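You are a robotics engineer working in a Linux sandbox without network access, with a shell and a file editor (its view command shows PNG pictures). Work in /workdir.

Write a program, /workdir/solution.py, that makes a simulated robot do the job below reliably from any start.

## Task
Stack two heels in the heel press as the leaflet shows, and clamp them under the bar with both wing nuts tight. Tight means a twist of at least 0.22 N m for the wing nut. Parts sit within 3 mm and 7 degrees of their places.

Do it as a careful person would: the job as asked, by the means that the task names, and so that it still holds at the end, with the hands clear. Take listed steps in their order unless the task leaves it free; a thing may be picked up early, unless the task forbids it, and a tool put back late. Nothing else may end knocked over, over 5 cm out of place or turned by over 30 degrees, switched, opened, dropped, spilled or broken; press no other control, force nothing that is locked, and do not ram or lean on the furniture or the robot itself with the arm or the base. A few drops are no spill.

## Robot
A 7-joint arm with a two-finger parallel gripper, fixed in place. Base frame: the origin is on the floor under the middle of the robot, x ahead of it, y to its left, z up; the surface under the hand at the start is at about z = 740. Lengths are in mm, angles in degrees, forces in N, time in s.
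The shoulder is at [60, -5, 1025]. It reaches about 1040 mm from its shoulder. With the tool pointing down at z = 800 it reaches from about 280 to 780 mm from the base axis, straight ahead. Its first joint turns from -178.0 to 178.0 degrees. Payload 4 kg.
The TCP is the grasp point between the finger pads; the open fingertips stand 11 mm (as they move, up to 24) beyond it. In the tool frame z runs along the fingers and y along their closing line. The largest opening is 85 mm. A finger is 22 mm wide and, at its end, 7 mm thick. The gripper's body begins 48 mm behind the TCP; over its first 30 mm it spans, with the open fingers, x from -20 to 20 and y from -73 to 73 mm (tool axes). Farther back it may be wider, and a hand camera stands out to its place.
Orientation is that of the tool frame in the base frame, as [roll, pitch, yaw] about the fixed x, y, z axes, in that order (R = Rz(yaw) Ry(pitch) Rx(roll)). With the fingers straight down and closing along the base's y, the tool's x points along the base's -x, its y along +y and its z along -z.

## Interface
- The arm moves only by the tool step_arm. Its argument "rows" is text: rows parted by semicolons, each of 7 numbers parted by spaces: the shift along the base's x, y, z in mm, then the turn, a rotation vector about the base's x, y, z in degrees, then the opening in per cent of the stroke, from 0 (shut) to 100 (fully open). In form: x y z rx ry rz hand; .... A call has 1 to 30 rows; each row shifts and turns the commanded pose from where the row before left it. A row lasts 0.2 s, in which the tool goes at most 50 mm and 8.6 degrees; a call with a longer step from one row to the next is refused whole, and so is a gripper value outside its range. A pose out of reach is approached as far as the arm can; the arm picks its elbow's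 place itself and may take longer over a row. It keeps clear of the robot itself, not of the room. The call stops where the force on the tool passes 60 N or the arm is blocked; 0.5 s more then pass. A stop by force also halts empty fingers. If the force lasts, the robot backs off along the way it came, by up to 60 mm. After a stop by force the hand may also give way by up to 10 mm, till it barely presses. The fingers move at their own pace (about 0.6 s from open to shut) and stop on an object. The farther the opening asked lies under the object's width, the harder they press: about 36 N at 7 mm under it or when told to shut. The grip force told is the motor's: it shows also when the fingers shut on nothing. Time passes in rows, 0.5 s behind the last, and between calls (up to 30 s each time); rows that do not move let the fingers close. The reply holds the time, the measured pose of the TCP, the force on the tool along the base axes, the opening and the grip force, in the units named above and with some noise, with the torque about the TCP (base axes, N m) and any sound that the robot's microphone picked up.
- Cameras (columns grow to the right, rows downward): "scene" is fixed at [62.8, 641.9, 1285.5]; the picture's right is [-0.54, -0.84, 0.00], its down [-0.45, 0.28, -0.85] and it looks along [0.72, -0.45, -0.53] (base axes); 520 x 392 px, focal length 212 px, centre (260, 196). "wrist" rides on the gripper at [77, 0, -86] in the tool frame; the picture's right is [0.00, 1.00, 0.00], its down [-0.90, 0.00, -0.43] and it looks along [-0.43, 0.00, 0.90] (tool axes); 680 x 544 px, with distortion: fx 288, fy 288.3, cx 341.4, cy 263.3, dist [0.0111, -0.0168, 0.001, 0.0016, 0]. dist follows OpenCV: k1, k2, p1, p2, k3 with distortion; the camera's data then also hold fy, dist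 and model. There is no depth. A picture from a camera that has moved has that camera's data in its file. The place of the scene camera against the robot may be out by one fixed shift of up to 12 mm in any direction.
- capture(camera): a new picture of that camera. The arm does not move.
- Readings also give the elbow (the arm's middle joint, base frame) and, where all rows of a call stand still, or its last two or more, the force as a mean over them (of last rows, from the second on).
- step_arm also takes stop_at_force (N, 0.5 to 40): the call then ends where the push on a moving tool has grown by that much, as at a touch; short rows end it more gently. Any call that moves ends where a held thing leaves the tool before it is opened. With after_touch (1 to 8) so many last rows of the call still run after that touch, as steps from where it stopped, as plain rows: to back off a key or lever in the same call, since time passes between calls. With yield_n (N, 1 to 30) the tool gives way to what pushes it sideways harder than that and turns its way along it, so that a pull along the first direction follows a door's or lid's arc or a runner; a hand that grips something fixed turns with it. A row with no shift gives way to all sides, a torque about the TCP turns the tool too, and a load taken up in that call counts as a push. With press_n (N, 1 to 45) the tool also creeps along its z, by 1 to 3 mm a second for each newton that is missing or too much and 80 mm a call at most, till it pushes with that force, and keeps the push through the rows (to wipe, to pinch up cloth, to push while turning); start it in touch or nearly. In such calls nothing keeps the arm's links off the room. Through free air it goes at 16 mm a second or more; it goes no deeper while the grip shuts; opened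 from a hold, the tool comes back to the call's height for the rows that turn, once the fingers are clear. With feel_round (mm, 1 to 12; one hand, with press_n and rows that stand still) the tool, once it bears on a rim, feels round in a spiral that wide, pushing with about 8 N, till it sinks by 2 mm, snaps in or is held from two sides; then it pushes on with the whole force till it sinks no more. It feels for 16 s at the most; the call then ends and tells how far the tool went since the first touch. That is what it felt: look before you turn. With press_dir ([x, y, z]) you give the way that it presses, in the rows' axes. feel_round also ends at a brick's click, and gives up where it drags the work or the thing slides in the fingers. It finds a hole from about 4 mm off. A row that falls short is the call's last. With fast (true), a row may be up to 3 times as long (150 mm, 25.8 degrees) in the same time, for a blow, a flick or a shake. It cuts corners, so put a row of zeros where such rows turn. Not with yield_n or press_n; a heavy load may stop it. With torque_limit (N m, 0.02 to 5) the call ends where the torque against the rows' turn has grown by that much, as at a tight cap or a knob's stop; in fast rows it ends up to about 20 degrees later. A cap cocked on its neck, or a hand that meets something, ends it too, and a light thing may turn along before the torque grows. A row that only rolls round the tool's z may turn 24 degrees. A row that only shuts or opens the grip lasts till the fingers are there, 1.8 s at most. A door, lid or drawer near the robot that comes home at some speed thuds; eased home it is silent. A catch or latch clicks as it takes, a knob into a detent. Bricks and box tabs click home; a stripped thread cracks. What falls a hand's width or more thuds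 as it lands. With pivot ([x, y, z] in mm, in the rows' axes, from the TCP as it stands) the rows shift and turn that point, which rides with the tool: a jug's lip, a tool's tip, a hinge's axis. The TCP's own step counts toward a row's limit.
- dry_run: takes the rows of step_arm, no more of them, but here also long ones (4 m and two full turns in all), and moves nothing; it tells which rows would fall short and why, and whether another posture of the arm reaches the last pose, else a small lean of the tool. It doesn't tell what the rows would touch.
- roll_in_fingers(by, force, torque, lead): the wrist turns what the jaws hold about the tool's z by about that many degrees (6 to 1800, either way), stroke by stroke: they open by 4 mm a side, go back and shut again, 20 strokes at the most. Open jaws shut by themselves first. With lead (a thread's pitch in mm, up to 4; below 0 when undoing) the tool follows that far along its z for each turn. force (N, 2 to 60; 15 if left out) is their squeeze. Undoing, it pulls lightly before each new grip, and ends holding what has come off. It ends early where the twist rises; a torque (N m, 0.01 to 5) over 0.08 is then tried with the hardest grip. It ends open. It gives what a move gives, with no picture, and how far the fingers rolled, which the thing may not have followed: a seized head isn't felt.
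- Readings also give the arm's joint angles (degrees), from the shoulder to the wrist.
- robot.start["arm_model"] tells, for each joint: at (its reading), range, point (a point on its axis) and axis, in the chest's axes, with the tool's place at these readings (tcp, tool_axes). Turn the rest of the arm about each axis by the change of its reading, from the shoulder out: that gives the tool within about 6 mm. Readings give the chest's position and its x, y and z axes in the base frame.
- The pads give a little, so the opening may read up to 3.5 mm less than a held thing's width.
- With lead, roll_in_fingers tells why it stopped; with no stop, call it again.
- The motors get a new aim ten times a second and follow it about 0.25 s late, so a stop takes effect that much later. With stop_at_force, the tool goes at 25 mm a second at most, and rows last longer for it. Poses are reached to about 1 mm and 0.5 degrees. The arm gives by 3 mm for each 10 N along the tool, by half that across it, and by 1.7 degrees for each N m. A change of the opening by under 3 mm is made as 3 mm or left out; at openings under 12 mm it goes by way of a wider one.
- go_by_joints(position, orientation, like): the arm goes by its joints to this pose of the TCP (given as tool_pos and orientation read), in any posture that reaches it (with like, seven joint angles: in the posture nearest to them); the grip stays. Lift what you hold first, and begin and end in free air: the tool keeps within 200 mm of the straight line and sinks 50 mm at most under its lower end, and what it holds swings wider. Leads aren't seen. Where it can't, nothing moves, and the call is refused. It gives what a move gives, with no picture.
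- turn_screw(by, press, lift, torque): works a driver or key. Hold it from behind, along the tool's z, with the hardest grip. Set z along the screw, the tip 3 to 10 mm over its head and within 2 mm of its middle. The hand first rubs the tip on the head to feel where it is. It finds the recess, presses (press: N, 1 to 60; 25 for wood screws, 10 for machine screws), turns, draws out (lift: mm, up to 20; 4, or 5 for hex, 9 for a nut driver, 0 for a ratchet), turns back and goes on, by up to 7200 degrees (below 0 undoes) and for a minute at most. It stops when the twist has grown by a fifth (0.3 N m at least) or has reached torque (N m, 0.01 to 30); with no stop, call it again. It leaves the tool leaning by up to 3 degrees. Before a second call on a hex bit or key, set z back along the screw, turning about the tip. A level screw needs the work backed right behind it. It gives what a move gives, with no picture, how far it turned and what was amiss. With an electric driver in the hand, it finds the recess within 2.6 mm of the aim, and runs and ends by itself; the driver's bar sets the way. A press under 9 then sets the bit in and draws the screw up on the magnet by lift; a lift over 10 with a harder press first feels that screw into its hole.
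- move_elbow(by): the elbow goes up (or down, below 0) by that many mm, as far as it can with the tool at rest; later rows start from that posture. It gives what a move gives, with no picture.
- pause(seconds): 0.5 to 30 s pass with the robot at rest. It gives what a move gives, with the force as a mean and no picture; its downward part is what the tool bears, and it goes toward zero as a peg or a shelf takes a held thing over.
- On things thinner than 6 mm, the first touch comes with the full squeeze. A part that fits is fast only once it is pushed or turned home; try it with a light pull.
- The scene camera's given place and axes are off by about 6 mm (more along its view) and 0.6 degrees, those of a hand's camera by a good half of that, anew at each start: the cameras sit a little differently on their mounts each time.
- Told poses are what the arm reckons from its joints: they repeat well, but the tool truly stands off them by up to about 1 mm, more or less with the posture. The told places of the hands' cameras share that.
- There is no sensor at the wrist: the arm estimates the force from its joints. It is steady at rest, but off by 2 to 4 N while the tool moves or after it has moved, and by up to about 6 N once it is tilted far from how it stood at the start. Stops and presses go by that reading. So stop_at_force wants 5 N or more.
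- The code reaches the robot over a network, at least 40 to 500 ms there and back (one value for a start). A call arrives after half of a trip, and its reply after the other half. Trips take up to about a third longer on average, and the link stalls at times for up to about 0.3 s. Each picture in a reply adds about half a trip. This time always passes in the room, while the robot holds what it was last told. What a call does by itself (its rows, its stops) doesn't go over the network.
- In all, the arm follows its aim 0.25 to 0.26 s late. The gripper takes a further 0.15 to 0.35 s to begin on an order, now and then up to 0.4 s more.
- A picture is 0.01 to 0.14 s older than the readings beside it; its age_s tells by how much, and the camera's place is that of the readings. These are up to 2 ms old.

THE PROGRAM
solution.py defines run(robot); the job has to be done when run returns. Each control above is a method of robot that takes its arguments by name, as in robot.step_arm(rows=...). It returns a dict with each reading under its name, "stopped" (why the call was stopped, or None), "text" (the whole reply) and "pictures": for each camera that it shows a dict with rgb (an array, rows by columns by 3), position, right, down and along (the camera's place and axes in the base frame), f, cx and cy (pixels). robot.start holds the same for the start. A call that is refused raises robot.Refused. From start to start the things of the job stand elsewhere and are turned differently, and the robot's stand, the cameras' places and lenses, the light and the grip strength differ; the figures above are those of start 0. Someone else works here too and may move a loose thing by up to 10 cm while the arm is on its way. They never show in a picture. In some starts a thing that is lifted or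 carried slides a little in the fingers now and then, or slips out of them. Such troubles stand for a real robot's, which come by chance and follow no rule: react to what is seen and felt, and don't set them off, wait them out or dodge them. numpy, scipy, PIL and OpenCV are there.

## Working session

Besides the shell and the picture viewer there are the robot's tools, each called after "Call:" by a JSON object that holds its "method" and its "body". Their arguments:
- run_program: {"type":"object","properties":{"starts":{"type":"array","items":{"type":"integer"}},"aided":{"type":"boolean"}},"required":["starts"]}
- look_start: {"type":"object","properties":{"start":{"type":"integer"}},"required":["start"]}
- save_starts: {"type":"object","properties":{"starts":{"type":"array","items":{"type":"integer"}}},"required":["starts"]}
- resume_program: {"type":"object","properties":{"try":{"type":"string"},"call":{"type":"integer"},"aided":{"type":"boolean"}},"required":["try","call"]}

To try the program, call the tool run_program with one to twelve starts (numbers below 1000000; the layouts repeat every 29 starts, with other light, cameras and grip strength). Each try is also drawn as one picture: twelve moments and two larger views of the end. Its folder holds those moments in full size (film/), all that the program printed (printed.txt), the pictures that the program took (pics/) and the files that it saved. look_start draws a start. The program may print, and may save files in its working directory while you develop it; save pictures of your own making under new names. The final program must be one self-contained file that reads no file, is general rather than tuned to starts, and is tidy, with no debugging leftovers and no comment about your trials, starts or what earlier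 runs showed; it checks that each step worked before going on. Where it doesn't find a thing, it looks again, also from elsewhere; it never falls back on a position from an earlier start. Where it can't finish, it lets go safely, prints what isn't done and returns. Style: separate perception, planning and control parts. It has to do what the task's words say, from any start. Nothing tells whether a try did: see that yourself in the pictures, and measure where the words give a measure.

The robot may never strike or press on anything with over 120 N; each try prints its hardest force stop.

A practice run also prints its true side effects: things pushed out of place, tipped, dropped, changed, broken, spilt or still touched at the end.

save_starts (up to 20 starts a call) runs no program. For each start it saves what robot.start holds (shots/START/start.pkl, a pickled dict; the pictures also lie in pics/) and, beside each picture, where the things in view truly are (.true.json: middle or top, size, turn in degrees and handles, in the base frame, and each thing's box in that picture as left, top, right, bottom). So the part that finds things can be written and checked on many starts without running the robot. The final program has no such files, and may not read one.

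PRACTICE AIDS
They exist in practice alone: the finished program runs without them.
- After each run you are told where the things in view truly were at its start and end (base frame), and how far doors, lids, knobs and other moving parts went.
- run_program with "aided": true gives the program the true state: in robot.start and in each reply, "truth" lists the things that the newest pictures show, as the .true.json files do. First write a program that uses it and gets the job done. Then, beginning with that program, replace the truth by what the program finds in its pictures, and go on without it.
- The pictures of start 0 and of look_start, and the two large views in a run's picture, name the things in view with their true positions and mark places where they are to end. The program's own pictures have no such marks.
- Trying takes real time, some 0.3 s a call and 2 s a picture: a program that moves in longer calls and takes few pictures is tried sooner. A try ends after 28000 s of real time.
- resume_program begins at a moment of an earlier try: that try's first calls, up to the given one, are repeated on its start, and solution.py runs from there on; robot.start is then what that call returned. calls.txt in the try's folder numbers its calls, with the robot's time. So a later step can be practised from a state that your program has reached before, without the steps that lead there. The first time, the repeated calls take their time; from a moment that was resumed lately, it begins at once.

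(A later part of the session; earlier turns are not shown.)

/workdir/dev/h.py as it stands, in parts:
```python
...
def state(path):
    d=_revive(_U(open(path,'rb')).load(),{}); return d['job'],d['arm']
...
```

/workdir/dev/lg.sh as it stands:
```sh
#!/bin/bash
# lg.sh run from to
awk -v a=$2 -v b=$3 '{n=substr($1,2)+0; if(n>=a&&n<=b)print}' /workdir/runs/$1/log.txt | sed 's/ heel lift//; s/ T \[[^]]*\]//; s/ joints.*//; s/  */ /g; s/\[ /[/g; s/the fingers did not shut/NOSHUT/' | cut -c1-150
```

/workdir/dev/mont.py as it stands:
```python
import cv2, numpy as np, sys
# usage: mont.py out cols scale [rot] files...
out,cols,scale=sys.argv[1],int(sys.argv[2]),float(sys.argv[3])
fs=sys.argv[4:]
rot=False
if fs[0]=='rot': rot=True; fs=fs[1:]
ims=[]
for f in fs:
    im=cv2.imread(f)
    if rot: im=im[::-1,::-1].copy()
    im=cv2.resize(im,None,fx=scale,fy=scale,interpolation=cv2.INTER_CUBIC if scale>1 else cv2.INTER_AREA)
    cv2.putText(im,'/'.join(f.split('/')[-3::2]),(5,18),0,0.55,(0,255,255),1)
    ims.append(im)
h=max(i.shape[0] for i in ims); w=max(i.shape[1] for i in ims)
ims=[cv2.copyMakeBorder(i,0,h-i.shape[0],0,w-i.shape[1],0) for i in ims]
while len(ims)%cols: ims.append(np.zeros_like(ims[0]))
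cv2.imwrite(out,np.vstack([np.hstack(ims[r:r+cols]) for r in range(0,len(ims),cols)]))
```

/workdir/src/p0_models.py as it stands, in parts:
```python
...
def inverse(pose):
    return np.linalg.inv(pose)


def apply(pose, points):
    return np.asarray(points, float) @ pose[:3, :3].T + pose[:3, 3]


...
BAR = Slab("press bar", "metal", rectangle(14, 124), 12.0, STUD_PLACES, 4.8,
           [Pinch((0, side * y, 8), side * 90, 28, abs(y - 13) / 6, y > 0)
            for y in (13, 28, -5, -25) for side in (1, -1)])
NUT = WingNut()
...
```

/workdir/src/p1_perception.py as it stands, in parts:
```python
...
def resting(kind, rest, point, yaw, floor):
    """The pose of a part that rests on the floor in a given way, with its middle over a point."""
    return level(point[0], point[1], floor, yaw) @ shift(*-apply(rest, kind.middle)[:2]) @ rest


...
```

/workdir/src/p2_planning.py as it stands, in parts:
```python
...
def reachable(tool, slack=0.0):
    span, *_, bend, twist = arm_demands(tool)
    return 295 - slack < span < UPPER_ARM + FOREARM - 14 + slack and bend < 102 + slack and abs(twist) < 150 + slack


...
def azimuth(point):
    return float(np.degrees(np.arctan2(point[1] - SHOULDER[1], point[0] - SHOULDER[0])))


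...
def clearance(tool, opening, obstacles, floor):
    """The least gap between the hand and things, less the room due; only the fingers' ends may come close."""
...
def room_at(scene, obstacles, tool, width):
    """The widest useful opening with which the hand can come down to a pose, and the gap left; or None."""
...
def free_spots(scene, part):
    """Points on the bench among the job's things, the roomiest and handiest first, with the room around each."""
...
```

View /workdir/runs/030_start32/film.png

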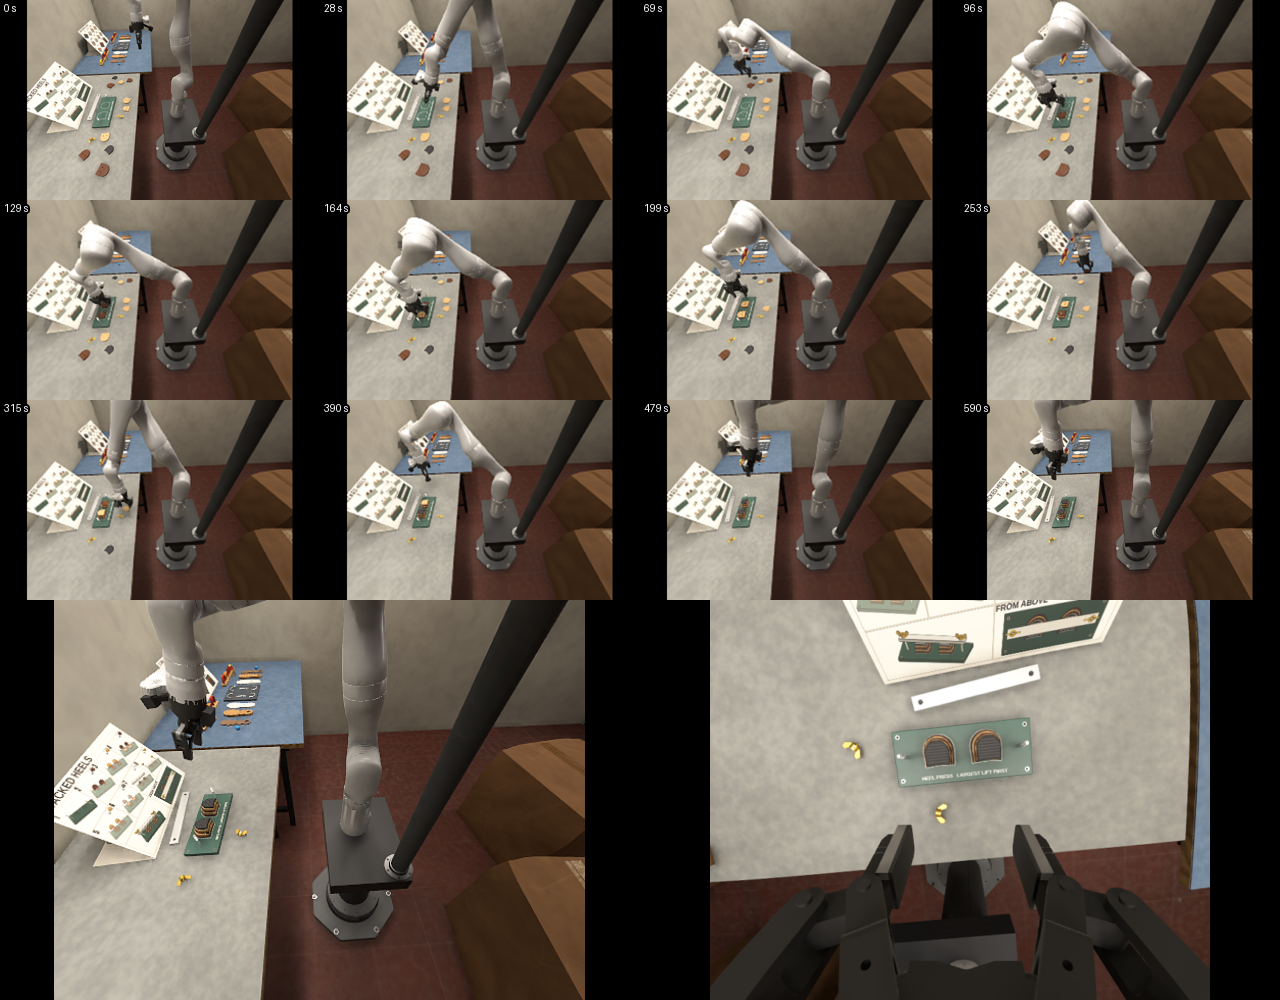

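```bash
cd /workdir && dev/lg.sh 030_start33 285 470 | cut -c1-210 | head -120
```

```text
 [407. 364. 743.]] missing ['rubber heel tip']
[286] held rubber heel tip sup 0.97 seen 0.90 moved [0.62 -0.26 0.04 -0.1 0.8 -0.02] w 43.2
[288] held rubber heel tip sup 0.62 seen 0.90 moved [0.15 -0.29 -0. -0.05 -0.12 -0.2 ] w 43.2
[290] stop_a=10 pos [529.1, 53.2, 814.8] F [0.1, 2.0, 0.8] w 43.2 stopped in row 8: touch
[293] stacked rubber heel tip sup 1.00 seen 1.00 moved [0.21 -0.01 -0.69 -0.02 0.02 -0.29]
[293] === advance press bar 0 clock 612.8 real 579
[296] rest aim press bar moved [0.55 -0.25 -0.33 -0.17 -0.01 0.01]
[296] take press bar [381.47 159.83 745.18] slant 0 tilt 0 roll 0 pinch 90 28 open 42.0
[299] stop_a=8 pos [380.6, 188.0, 773.9] F [-0.7, 2.3, 1.0] w 42.2 stopped in row 7: touch
[299] TROUBLE in take the fingers met something beside the press bar
[299] TROUBLE in advance the fingers met something beside the press bar
[299] RECOVER 42.2 42.0 False
[302] search [[381. 188. 774.]] missing []
[304] rest check_parts press bar GONE [381.47 159.83 745.18]
[304] parts wing[602, 155] wing[639, 288] press[373, 65]
[304] === advance press bar 0 clock 637.1 real 595
[307] rest aim press bar moved [0.65 0.06 -0.44 0.15 0.01 -0.04]
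[307] take press bar [373.31 64.76 745.14] slant 0 tilt 0 roll 0 pinch -90 28 open 42.0
[310] stop_a=8 pos [374.6, 36.6, 764.6] F [1.2, 2.0, 0.0] w 42.2 
[313] held press bar sup 0.84 seen 0.53 moved [0.62 -0.41 0.02 -0.03 -1.06 0.42] w 28.2
[315] held press bar sup 0.87 seen 0.54 moved [-0.03 0.67 0.01 -0.01 0.28 -0.44] w 28.2
[317] stop_a=10 pos [529.6, 126.7, 824.0] F [-0.1, 1.4, -2.3] w 28.2 stopped in row 16: touch
[320] stacked press bar sup 0.96 seen 0.86 moved [-0.5 -0.99 -0.67 -0.02 -0. -0.25]
[320] === advance wing nut 0 clock 670.4 real 646
[324] rest aim wing nut moved [0.74 2.33 -2.32 -0.93 -8.45 -4.27]
[324] take wing nut [640.09 290.66 745.63] slant 90 tilt -20 roll 0 pinch 0 42.0 open 56.0
[327] stop_a=8 pos [639.8, 286.0, 763.7] F [-0.5, 1.3, 0.8] w 56.3 
[329] set down slant 8 tool slant 62
[332] stop_a=6 pos [640.1, 286.7, 764.6] F [0.7, 1.2, -0.4] w 41.6 stopped in row 19: touch
[334] TROUBLE in set_down no free spot was found for the wing nut
[334] TROUBLE in advance no free spot was found for the wing nut
[334] RECOVER 48.3 48.0 False
[336] search [[640. 287. 864.]] missing ['wing nut']
[338] parts wing[602, 155] wing[636, 290]
[338] === advance wing nut 0 clock 720.9 real 690
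[340] rest aim wing nut moved [0.79 1.66 -1.49 -7.9 -37.02 -1.96]
[340] take wing nut [636.79 291.98 746.52] slant 89 tilt -30 roll 0 pinch 0 42.0 open 56.0
[343] stop_a=8 pos [636.1, 284.1, 763.9] F [0.6, 1.9, 1.6] w 56.3 
[345] set down slant 3 tool slant 56
[348] stop_a=6 pos [449.7, 317.6, 761.2] F [-1.5, 3.4, -2.0] w 40.6 stopped in row 18: touch
[350] === advance wing nut 0 clock 757.9 real 718
[352] rest aim wing nut moved [-1.44 0.13 -0.62 0.04 -2.91 -0.28]
[352] take wing nut [465.08 319.84 750.49] slant 0 tilt 0 roll 0 pinch 0 42.0 open 56.0
[355] stop_a=8 pos [465.3, 320.1, 768.1] F [-0.5, 0.5, -1.0] w 56.3 
[358] held wing nut sup 0.96 seen 0.88 moved [0.56 -0.05 0.01 0.04 0.07 -0.41] w 41.6
[360] held wing nut sup 0.94 seen 0.88 moved [-0.02 -0.02 0.01 0.1 0.03 0.03] w 41.6
[362] stop_a=6 pos [530.1, 207.9, 845.7] F [-1.7, 2.3, -0.9] w 41.6 stopped in row 14: touch
[364] torque=0.45 pos [530.0, 207.5, 845.0] F [1.9, 0.1, 4.9] w 41.6 
[368] === advance wing nut 1 clock 794.6 real 747
[371] rest aim wing nut moved [0.41 0.27 -0.21 2.44 9.76 3.38]
[371] take wing nut [602.41 155.1 747.67] slant 93 tilt 15 roll 0 pinch 14 32.1 open 46.1
[375] stop_a=8 pos [601.8, 157.5, 764.2] F [0.5, 1.1, 0.5] w 47.7 
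[377] set down slant 93 tool slant 15
[380] stop_a=6 pos [464.3, 321.3, 777.9] F [0.6, 1.6, 1.4] w 11.2 stopped in row 9: touch
[384] stop_a=6 pos [566.8, -117.8, 777.7] F [0.2, 1.5, -1.1] w 11.2 stopped in row 10: touch
[388] stop_a=6 pos [584.5, 320.5, 777.4] F [-1.4, 2.1, -0.5] w 11.2 stopped in row 11: touch
[392] stop_a=6 pos [602.7, 157.3, 777.2] F [0.4, 0.9, 0.0] w 10.9 stopped in row 12: touch
[394] TROUBLE in set_down no free spot was found for the wing nut
[394] TROUBLE in advance no free spot was found for the wing nut
[394] RECOVER 38.4 38.13542900633507 False
[396] search [[602. 158. 864.]] missing ['wing nut']
[406] inspect wing nut [594. 164. 748.] 4 (array([594.27, 163.81, 751.6 ]), 'slant 93', 'askew', '')
[406] parts wing[594, 164]
[406] === advance wing nut 1 clock 902.6 real 858
[406] take wing nut [594.27 163.81 751.6 ] slant 93 tilt 15 roll 3 askew pinch 0 20.0 open 29.0
[410] stop_a=8 pos [594.1, 163.6, 767.0] F [0.9, 0.5, -0.5] w 29.1 
[411] TROUBLE in take NOSHUT on the wing nut as they should
[411] TROUBLE in advance NOSHUT on the wing nut as they should
[411] RECOVER 11.2 11.0 False
[413] pos [597.1, 162.7, 772.9] F [0.7, 0.1, -0.3] w 11.5 stopped in row 1: the held thing left the tool
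[414] search [[596. 162. 772.]] missing []
[424] inspect wing nut [595. 167. 748.] 4 (array([595.42, 166.9 , 751.07]), 'slant 93', 'askew', '')
[424] parts wing[595, 167]
[424] === advance wing nut 1 clock 943.6 real 891
[424] take wing nut [595.42 166.9 751.07] slant 93 tilt 15 roll 3 askew pinch 0 20.0 open 34.0
[428] stop_a=8 pos [595.0, 166.2, 766.8] F [0.2, 1.5, -1.4] w 34.6 
[429] TROUBLE in take NOSHUT on the wing nut as they should
[429] TROUBLE in advance NOSHUT on the wing nut as they should
[429] RECOVER 11.5 11.0 False
[432] search [[598. 166. 772.]] missing []
[442] inspect wing nut [595. 170. 748.] 4 (array([595. , 170.03, 751.08]), 'slant 93', 'askew', '')
[442] parts wing[595, 170]
[442] === advance wing nut 1 clock 984.1 real 923
[442] take wing nut [595. 170.03 751.08] slant 93 tilt 15 roll 3 askew pinch 0 20.0 open 34.0
[446] stop_a=8 pos [594.9, 169.5, 767.0] F [0.9, -0.5, -1.8] w 33.9 
[448] pos [594.2, 169.9, 775.7] F [0.2, 1.6, -3.1] w 11.2 stopped in row 3: the held thing left the tool
[448] TROUBLE in take the arm did not get through (stopped in row 3: the held thing left the tool; the commanded pose is now the measured one)
[448] TROUBLE in advance the arm did not get through (stopped in row 3: the held thing left the tool; the commanded pose is now the measured one)
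[448] RECOVER 11.2 11.0 True
[451] search [[594. 170. 776.]
[461] inspect wing nut [592. 174. 748.] 4 (array([592.51, 173.74, 752.18]), 'slant 92', 'askew', '')
[461] parts wing[593, 174]
[461] === advance wing nut 1 clock 1024.8 real 956
[461] take wing nut [592.51 173.74 752.18] slant 92 tilt 15 roll 2 askew pinch 0 20.0 open 34.0
[465] stop_a=8 pos [596.5, 173.9, 768.9] F [2.1, 0.4, -1.5] w 33.9 
[466] TROUBLE in take NOSHUT on the wing nut as they should
[466] TROUBLE in advance NOSHUT on the wing nut as they should
[466] RECOVER 12.8 11.0 False
[469] search [[598. 174. 772.]] missing []
```

View /workdir/runs/030_start33/film.png

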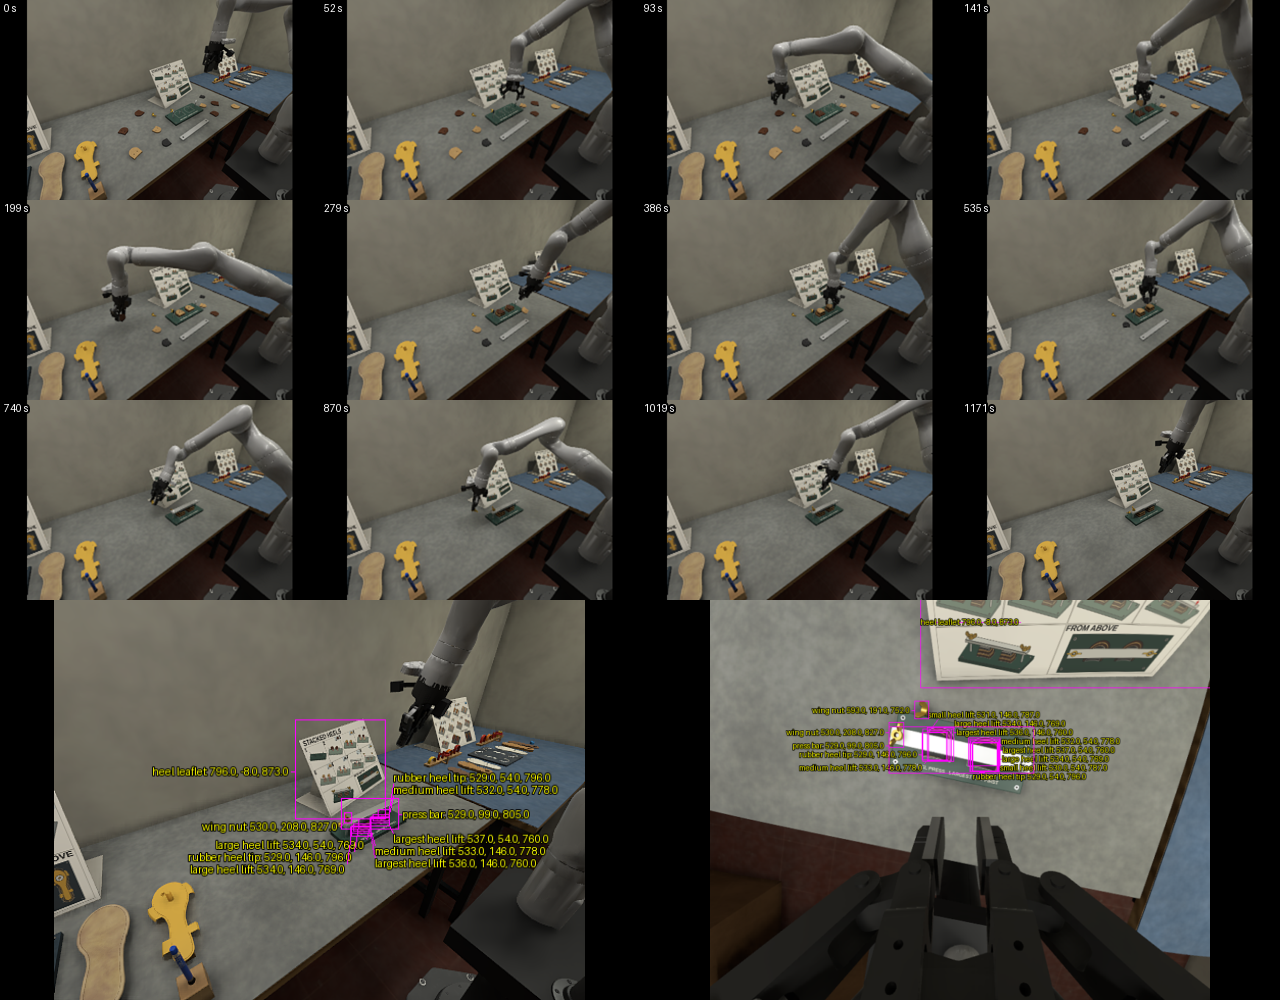

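```bash
cd /workdir && ls runs/030_start33/state runs/030_start33/ov | tr '\n' ' '; grep -h "take wing" runs/025_start4/log.txt; cat dev/t_plan.py
```

```text
runs/030_start33/ov: 025_rest.png 031_held.png 033_held.png 038_stack.png 041_rest.png 047_held.png 049_held.png 054_stack.png 056_rest.png 062_held.png 064_held.png 069_stack.png 072_rest.png 078_held.png 080_held.png 085_stack.png 087_rest.png 093_held.png 095_held.png 100_stack.png 103_rest.png 109_held.png 111_held.png 116_stack.png 118_rest.png 124_held.png 140_fallen.png 140_rest.png 155_rest.png 161_held.png 164_held.png 169_stack.png 172_rest.png 178_held.png 180_held.png 185_stack.png 188_rest.png 194_held.png 205_rest.png 211_held.png 227_fallen.png 227_rest.png 249_fallen.png 264_rest.png 270_held.png 272_held.png 277_stack.png 280_rest.png 286_held.png 288_held.png 293_stack.png 296_rest.png 304_rest.png 307_rest.png 313_held.png 315_held.png 320_stack.png 324_rest.png 340_rest.png 352_rest.png 358_held.png 360_held.png 371_rest.png 406_fallen.png 424_fallen.png 442_fallen.png 461_fallen.png 479_fallen.png 497_fallen.png 515_fallen.png  runs/030_start33/state: 100.pkl 116.pkl 128.pkl 140.pkl 146.pkl 153.pkl 169.pkl 185.pkl 198.pkl 202.pkl 21.pkl 215.pkl 227.pkl 233.pkl 237.pkl 249.pkl 255.pkl 262.pkl 277.pkl 293.pkl 299.pkl 304.pkl 320.pkl 329.pkl 334.pkl 338.pkl 345.pkl 350.pkl 358.pkl 368.pkl 377.pkl 38.pkl 394.pkl 406.pkl 411.pkl 424.pkl 429.pkl 442.pkl 448.pkl 461.pkl 466.pkl 479.pkl 484.pkl 497.pkl 502.pkl 515.pkl 54.pkl 69.pkl 85.pkl [189] take wing nut [640.21 288.66 748.11] slant 89 tilt -20 pinch 0 42.0 open 56.0
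[201] take wing nut [465.09 318.29 750.89] slant 0 tilt 0 pinch 0 42.0 open 56.0
[223] take wing nut [603.54 154.1  748.41] slant 91 tilt 0 pinch 90 20.0 open 25.0
[236] take wing nut [465.26 316.43 748.28] slant 89 tilt -20 pinch 0 42.0 open 56.0
[247] take wing nut [461.73 315.23 748.34] slant 89 tilt -10 pinch 0 42.0 open 56.0
[259] take wing nut [459.55 317.35 750.82] slant 0 tilt 0 pinch 0 42.0 open 56.0
exec(open('/workdir/dev/h.py').read())
cal=pickle.load(open('/tmp/cal.pkl','rb'))
KN={k.name:k for k in KINDS}
def scene_of(i):
    m,P,L=cal[i]; sc=Scene(P,L)
    for n,c,y in truth(i):
        if n not in KN: continue
        k=KN[n]
        if k is NUT: pose=resting(k,k.LYING,c,y-90,sc.floor)
        else: pose=resting(k,np.eye(4),c,y+90,sc.floor)
        p=Part(k,pose)
        if all(np.linalg.norm(p.middle-q.middle)>10 for q in sc.loose): sc.loose.append(p)
    sc.footing=np.r_[sc.footing,[p.middle[:2] for p in sc.loose]]
    return sc
if __name__=='__main__':
  for i in SV:
    sc=scene_of(i); out=[]; t=time.time(); cur=hover_for(sc,tool_pose(sc.press[:3,3],yaw_of(sc.press)))
    def go(goal,o):
        global cur
        r=plan_route(sc,cur,goal,o)
        if r is None: out.append('NOROUTE'+(str([(p[:3,3],round(yaw_of(p)),round(180-slant_of(p)),np.array(arm_demands(p)), round(clearance(at_height(p,sc.travel_z),o,sc.obstacles(),sc.floor))) for p in (cur,goal)]) if len(sys.argv)>1 else ''))
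        cur=goal
    for k in KINDS:
        for side,p in enumerate([p for p in sc.loose if p.kind is k]):
            txt=k.name.split()[0]+':'
            for step in range(4):
                g=best_grip(sc,onward_grips(sc,p))
                if g and not p.lying:
                    txt+='D%d/%d'%(g.tilt,g.opening-g.pinch.width); go(g.tool,g.opening)
                    T=sc.place_of(k,side)@inverse(g.held)
                    if k is not NUT and k is not BAR:
                        if room_at(sc,sc.obstacles([p]),T,g.pinch.width) is None: txt+='!NOROOM'
                        go(T,g.pinch.width)
                    sc.loose.remove(p); sc.placed.append(Part(k,sc.place_of(k,side))); break
                if not g:
                    g=best_grip(sc,shifting_grips(sc,p))
                    if not g: txt+='BLOCKED'; break
                go(hover_for(sc,g.tool),g.opening); go(g.tool,g.opening)
                rest=g.rest; r=plan_set_down(sc,p,g.held,g.pinch.width,rest)
                txt+='s%d/%d:%d '%(g.tilt,g.opening-g.pinch.width,slant_of(rest))
                if r is None: txt+='NOSPOT'; break
                go(r[0]@inverse(g.held),g.pinch.width); p.pose=r[0]
                if slant_of(p.pose)<40: p.pose=resting(k,np.eye(4),p.middle,yaw_of(p.pose),sc.floor)
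            out.append(txt)
    print(i,'%.0fs'%(time.time()-t),' | '.join(out))
```

```bash
cd /workdir && python3 dev/mont.py /tmp/m.png 4 0.8 runs/030_start33/ov/3[2-9]*.png runs/030_start33/ov/4*.png
```

```text
(no output)
```

View /tmp/m.png

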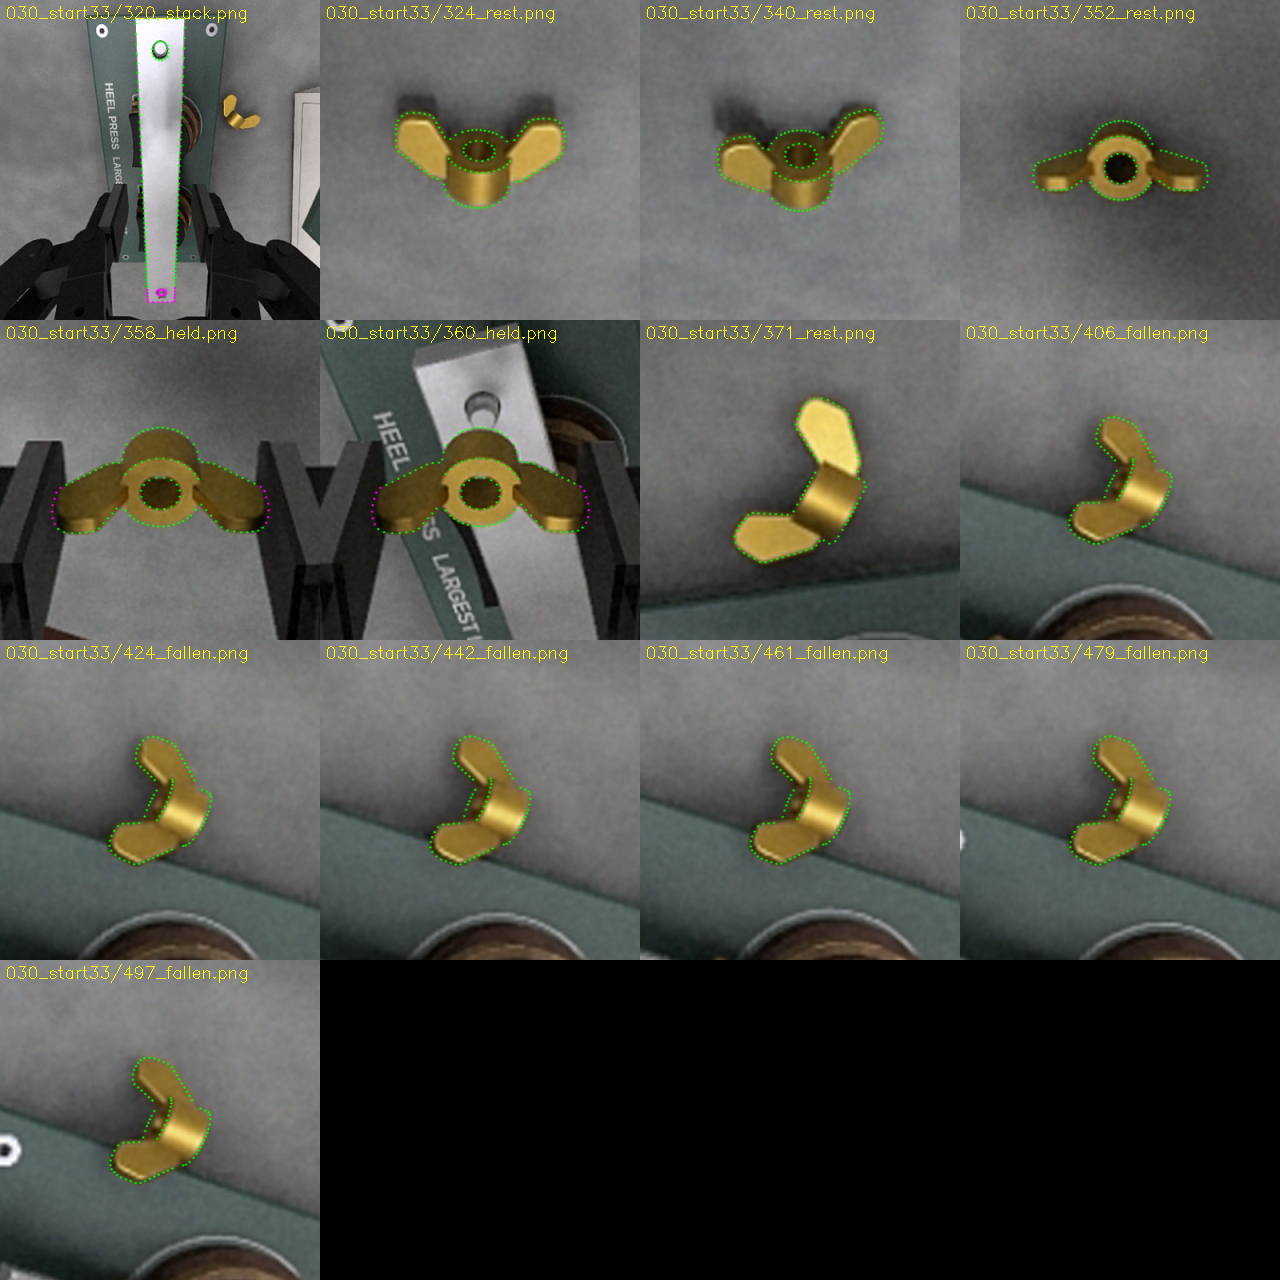

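```bash
cd /workdir && grep -n "^22[3-9] \|^23[0-2] " runs/025_start4/joints.txt | awk '{print $1,$2,$(NF-1)}'; sed -n 335,419p src/p0_models.py; cat > /tmp/a.py <<'E'
exec(open('/workdir/dev/h.py').read())
j,a=state('/workdir/runs/030_start33/state/329.pkl'); sc=j['scene']; L=j['load']
print(len(free_spots(sc,L.part)), L.rest)
obstacles=sc.obstacles([L.part]); n=[0,0,0,0]
for spot in free_spots(sc,L.part)[:150]:
    for yaw in azimuth(spot)+np.arange(0,360,30):
        pose=resting(NUT,L.rest,spot,yaw,sc.floor); tool=pose@inverse(L.held)
        n[0]+=1
        if reachable(tool):
            n[1]+=1
            r=room_at(sc,obstacles,tool,42)
            if r:
                n[2]+=1; n[3]=max(n[3],r[1])
print(n)
print(clearance(tool,42,np.zeros((0,4)),sc.floor),clearance(tool,56,np.zeros((0,4)),sc.floor))
j,a=state('/workdir/runs/030_start32/state/217.pkl'); sc=j['scene']
bar=[p for p in sc.loose if p.kind is BAR][0]
print(apply(inverse(sc.leaflet),apply(bar.pose,[(0,-120,0),(0,0,0),(0,120,0)])))
print(apply(inverse(sc.press),apply(bar.pose,[(0,-120,0),(0,0,0),(0,120,0)])))
E
python3 /tmp/a.py
```

```text
176:224 step_arm 66.9,
177:225 step_arm 73.0,
178:226 step_arm 75.0,
179:227 step_arm 74.9,
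180:228 step_arm 64.9,
181:229 step_arm 191.9,
182:230 step_arm 216.9,
183:231 step_arm 223.2,
184:232 step_arm 223.2,
                for piece in self.pieces for axes in ([0, 1], [1, 2], [0, 2])]

    def silhouette(self, eye):
        facing = np.linalg.inv(Rotation.align_vectors([eye - self.middle], [(0, 0, 1)])[0].as_matrix())

        def flatten(points):
            local = (points - eye) @ facing.T
            return (local[:, :2] * 100 / -local[:, 2:]).astype(np.float32)

        rings = [piece[cv2.convexHull(flatten(piece), returnPoints=False).ravel()] for piece in self.pieces]
        points, tangents = [], []
        for ring in rings:
            others = [flatten(other) for other in rings if other is not ring]
            for a, b in zip(ring, np.roll(ring, -1, 0)):
                length = np.linalg.norm(np.diff(flatten(np.array([a, b])), axis=0)) * np.linalg.norm(eye) / 100
                count = int(length / 1.5 + 0.6)
                along = a + np.outer((np.arange(count) + 0.5) / max(count, 1), b - a)
                for point, flat in zip(along, flatten(along).tolist()):
                    if all(cv2.pointPolygonTest(other, flat, True) < -0.3 for other in others):
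                        points.append(point)
                        tangents.append((b - a) / np.linalg.norm(b - a))
        return Edges(np.array(points), np.array(tangents), np.full(len(points), WARM), np.ones(len(points)))

    def edges(self, eye):
        """The silhouette, and the rim and the bore of that end of the hub which faces the eye."""
        centre = np.array([0, 0, self.LENGTH * (eye[2] > 0)])
        toward = (eye - centre) / np.linalg.norm(eye - centre)
        rim, normals = circle(centre, self.RADIUS, 36)
        inner = (normals @ toward > 0.25) & (np.abs(rim[:, 0]) > 3) & (abs(toward[2]) > 0.15)
        bore = Edges.flat(*circle(centre, 4.0, 16), ANY_LIGHT).only(slice(16 * (abs(toward[2]) > 0.6)))
        return Edges.join(self.silhouette(eye), Edges.flat(rim, normals, ANY_LIGHT).only(inner), bore)


def heel_layer(name, colour, width, thickness, holes):
    """Between the press's studs the fingers have room only at a heel's breast and back, not at its sides."""
    radius, z = width / 2, thickness - 2.5
    pinches = [Pinch((radius - 19.5, 0, z), yaw, width + 1, 0, True) for yaw in (90, -90)]
    pinches += [Pinch((radius - 23, 0, z), yaw, width) for yaw in (0, 180)]
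    for side in (1, -1):
        corner = np.array([-radius - 1, side * (radius - 1.5)])
        length = np.linalg.norm(corner)
        middle = (radius - 19, 0) + corner * (length - radius) / (2 * length)
        across = np.degrees(np.arctan2(corner[1], corner[0]))
        pinches += [Pinch((*middle, z), across + yaw, length + radius, 3) for yaw in (90, -90)]
    return Slab(name, colour, heel_outline(width), thickness, holes, 2.5, pinches)


LIFTS = [heel_layer(f"{size} heel lift", colour, width, 9.0, PIN_HOLES)
         for size, colour, width in (("largest", "brown", 58), ("large", "tan", 54),
                                     ("medium", "brown", 50), ("small", "tan", 46))]
TIP = heel_layer("rubber heel tip", "black", 44, 8.0, ())
BAR = Slab("press bar", "metal", rectangle(14, 124), 12.0, STUD_PLACES, 4.8,
           [Pinch((0, side * y, 8), side * 90, 28, abs(y - 13) / 6, y > 0)
            for y in (13, 28, -5, -25) for side in (1, -1)])
NUT = WingNut()
LAYERS = LIFTS + [TIP]
KINDS = LAYERS + [BAR, NUT]

# The leaflet's steps: each part, and whether it goes on the left (0) or the right (1) of the press.
STEPS = [(kind, side) for kind in KINDS for side in ((0,) if kind is BAR else (0, 1))]


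@dataclass(eq=False)
class Part:
    kind: object
    pose: np.ndarray
    askew: bool = False  # It does not rest on the bench in a plain way.
    flipped: bool = False  # A heel tip whose ribs face away from its z axis.

    @property
    def middle(self):
        return apply(self.pose, self.kind.middle)

    @property
    def lying(self):
        return self.kind is NUT and slant_of(self.pose) > 45

    @property
    def wrong_way_up(self):
        return self.lying or self.flipped

    def lean(self, pose):
        """By how much the part would be off the right way up in a pose; only the nut and the tip have a top."""
        slant = slant_of(pose)
        return 180 - slant if self.flipped or (slant > 90 and self.kind not in (NUT, TIP)) else slant
272 [[ 0.99 -0.03  0.15 15.85]
 [ 0.03  1.    0.   -0.  ]
 [-0.15  0.    0.99  1.25]
 [ 0.    0.    0.    1.  ]]
[1800, 900, 0, 0]
-1.2844057234187858 6.4277211514537385
[[-35.66 -77.31   0.41]
 [-42.45  42.49   0.42]
 [-49.24 162.3    0.42]]
[[ 136.65 -154.16  -15.97]
 [ 120.44  -35.26  -15.96]
 [ 104.22   83.64  -15.96]]
```

```bash
cd /workdir && grep -A6 "^\[223\] take" runs/025_start4/log.txt | cut -c1-170; grep -h -A8 "take wing.*20.0" runs/02[5-9]*/log.txt | grep -o "^\[[0-9]*\] take.*\| w [0-9.]*" | tr '\n' ' ' | cut -c1-1500; echo; for r in runs/0{25,26,27,28,29,30}_*; do echo -n "${r#runs/}:$(ls $r/state 2>/dev/null | sort -n | head -1) "; done; cat dev/t_plate2.py
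```

```text
[223] take wing nut [603.54 154.1  748.41] slant 91 tilt 0 pinch 90 20.0 open 25.0
[226]    stop_a=8 pos [603.2, 152.9, 765.1] F [1.4, 1.3, 2.0] T [-0.12, -0.01, 0.24] w 25.2 
[231]    stop_a=6 pos [465.9, 319.2, 765.3] F [-1.0, 1.8, 1.0] T [-0.23, -0.17, 0.19] w 18.3 stopped in row 18: touch
[233] set down [467.02 319.23 748.51] slant 91
[233] === advance wing nut 1 clock 534.7 real 490 joints [ 48.  38.  16.  88. -12.  55.  40.]
[236] rest aim wing nut moved [-1.76 -2.8  -0.23 15.45 -9.37 -8.4 ]
[236] take wing nut [465.26 316.43 748.28] slant 89 tilt -20 pinch 0 42.0 open 56.0
[225] take wing nut [501.38 462.99 748.83] slant 91 tilt 25 pinch -90 20.0 open 34.0  w 34.1  w 11.2 [239] take wing nut [499.48 465.08 748.85] slant 91 tilt 25 pinch -90 20.0 open 34.0  w 33.5 [253] take wing nut [497.57 467.1  748.85] slant 91 tilt 25 pinch -90 20.0 open 34.0  w 34.1 [267] take wing nut [496.17 468.98 748.85] slant 91 tilt 25 pinch -90 20.0 open 34.0  w 34.4  w 17.7  w 16.1  w 11.2 [223] take wing nut [603.54 154.1  748.41] slant 91 tilt 0 pinch 90 20.0 open 25.0  w 25.2  w 18.3 [236] take wing nut [465.26 316.43 748.28] slant 89 tilt -20 pinch 0 42.0 open 56.0  w 56.8 [272] take wing nut [ 520.03 -248.89  751.5 ] slant 0 tilt 0 pinch 0 42.0 open 56.0  w 56.3  w 41.6  w 41.6  w 41.6  w 41.6  w 54.4  w 16.8 [157] take wing nut [501.36 361.37 747.81] slant 92 tilt 12 pinch 90 20.0 open 29.0  w 28.8 [181] take press bar [342.16 264.83 744.55] slant 0 tilt 0 pinch 90 28 open 42.0  w 41.6 [231] take wing nut [498.8  108.05 748.9 ] slant 90 tilt 0 roll 0   pinch 0 20.0 open 25.0  w 25.0  w 17.9 [245] take wing nut [688.12  72.32 749.54] slant 89 tilt 15 roll 0   pinch 180 42.0 open 56.0  w 56.3 [380] take wing nut [495.63 106.6  748.22] slant 91 tilt 0 roll 0   pinch 0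 20.0 open 34.0  w 34.6  w 19.8 [394] take wing nut [534.8  221.36 747.47] slant 90 tilt -20 roll 0   pinch 0 42.0 open 56.0  w 56.3 [374] take wing nut [505.28 365.82 747.67] slant 92 tilt 0 roll 0   pinch 0 20.0 open 34.0  w 34.4  w 19.6 [387] take wing nut [384.32 416.96 746.73] slant 90 tilt -20

025_start2:21.pkl 025_start3:21.pkl 025_start4:21.pkl 025_start5:21.pkl 026_start10:21.pkl 026_start11:21.pkl 026_start12:21.pkl 026_start2:21.pkl 026_start6:21.pkl 026_start7:23.pkl 026_start8:21.pkl 026_start9:21.pkl 027_start13:21.pkl 027_start14:21.pkl 027_start15:21.pkl 027_start16:21.pkl 027_start17:21.pkl 027_start18:21.pkl 028_start13:21.pkl 028_start14:21.pkl 028_start15:21.pkl 028_start16:21.pkl 029_start15:21.pkl 029_start16:21.pkl 029_start17:21.pkl 029_start18:21.pkl 029_start19:31.pkl 029_start2:21.pkl 030_start29:21.pkl 030_start30:21.pkl 030_start32:21.pkl 030_start33:21.pkl 030_start34:21.pkl 030_start42:21.pkl __name__='x'
exec(open('/workdir/dev/t_plan.py').read())
rng=np.random.default_rng(int(sys.argv[1])); from collections import Counter; C=Counter()
job,arm=state('runs/028_start16/state/228.pkl'); sc=job['scene']; p=[q for q in sc.loose if q.askew][0]
g=best_grip(sc,askew_grips(sc,p)); print('stuck tip',g and (g.pinch.width,g.tilt,g.doubt))
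for rep in range(int(sys.argv[2])):
    sc=scene_of(SV[rep%8]); n=11 if sys.argv[3]=='nut' else int(rng.integers(10)); k=STEPS[n][0]
    sc.placed=[Part(kk,sc.place_of(kk,s)) for kk,s in STEPS[:n]]; sc.loose=[]
    while True:
        q=apply(sc.press,(rng.uniform(-50,50),rng.uniform(-130,130),0)); ri=rng.choice(5,p=[.3,.15,.15,.2,.2]) if k is NUT else 0
        p=Part(k,resting(k,k.rests[ri],q,rng.uniform(0,360),sc.press[2,3]),True)
        o=sc.obstacles(); o=o[o[:,2]>sc.press[2,3]+1]; o=o[o[:,2]<sc.press[2,3]+30]
        inside=any(cv2.pointPolygonTest(cv2.convexHull(np.float32(apply(a.pose,a.kind.hull)[:,:2])),tuple(b),False)>0 for a,B in [(a,[q[:2]]) for a in sc.placed if a.kind is not BAR]+[(p,o[np.linalg.norm(o[:,:2]-q[:2],axis=1)<30,:2])] for b in B)
        if not inside and mismatch(apply(p.pose,k.hull)[:,:2],o[:,:2]).min()>1.5: break
    sc.loose=[p]; t=time.time(); g=best_grip(sc,askew_grips(sc,p)) or best_grip(sc,rough_grips(sc,p))
    if g is None: print('NO',k.name,ri,apply(inverse(sc.press),p.middle)[:2].round(),round(yaw_of(inverse(sc.press)@p.pose)),'%.0fs'%(time.time()-t))
    C[g and (g.pinch.rough,)]+=1
print(C)
```

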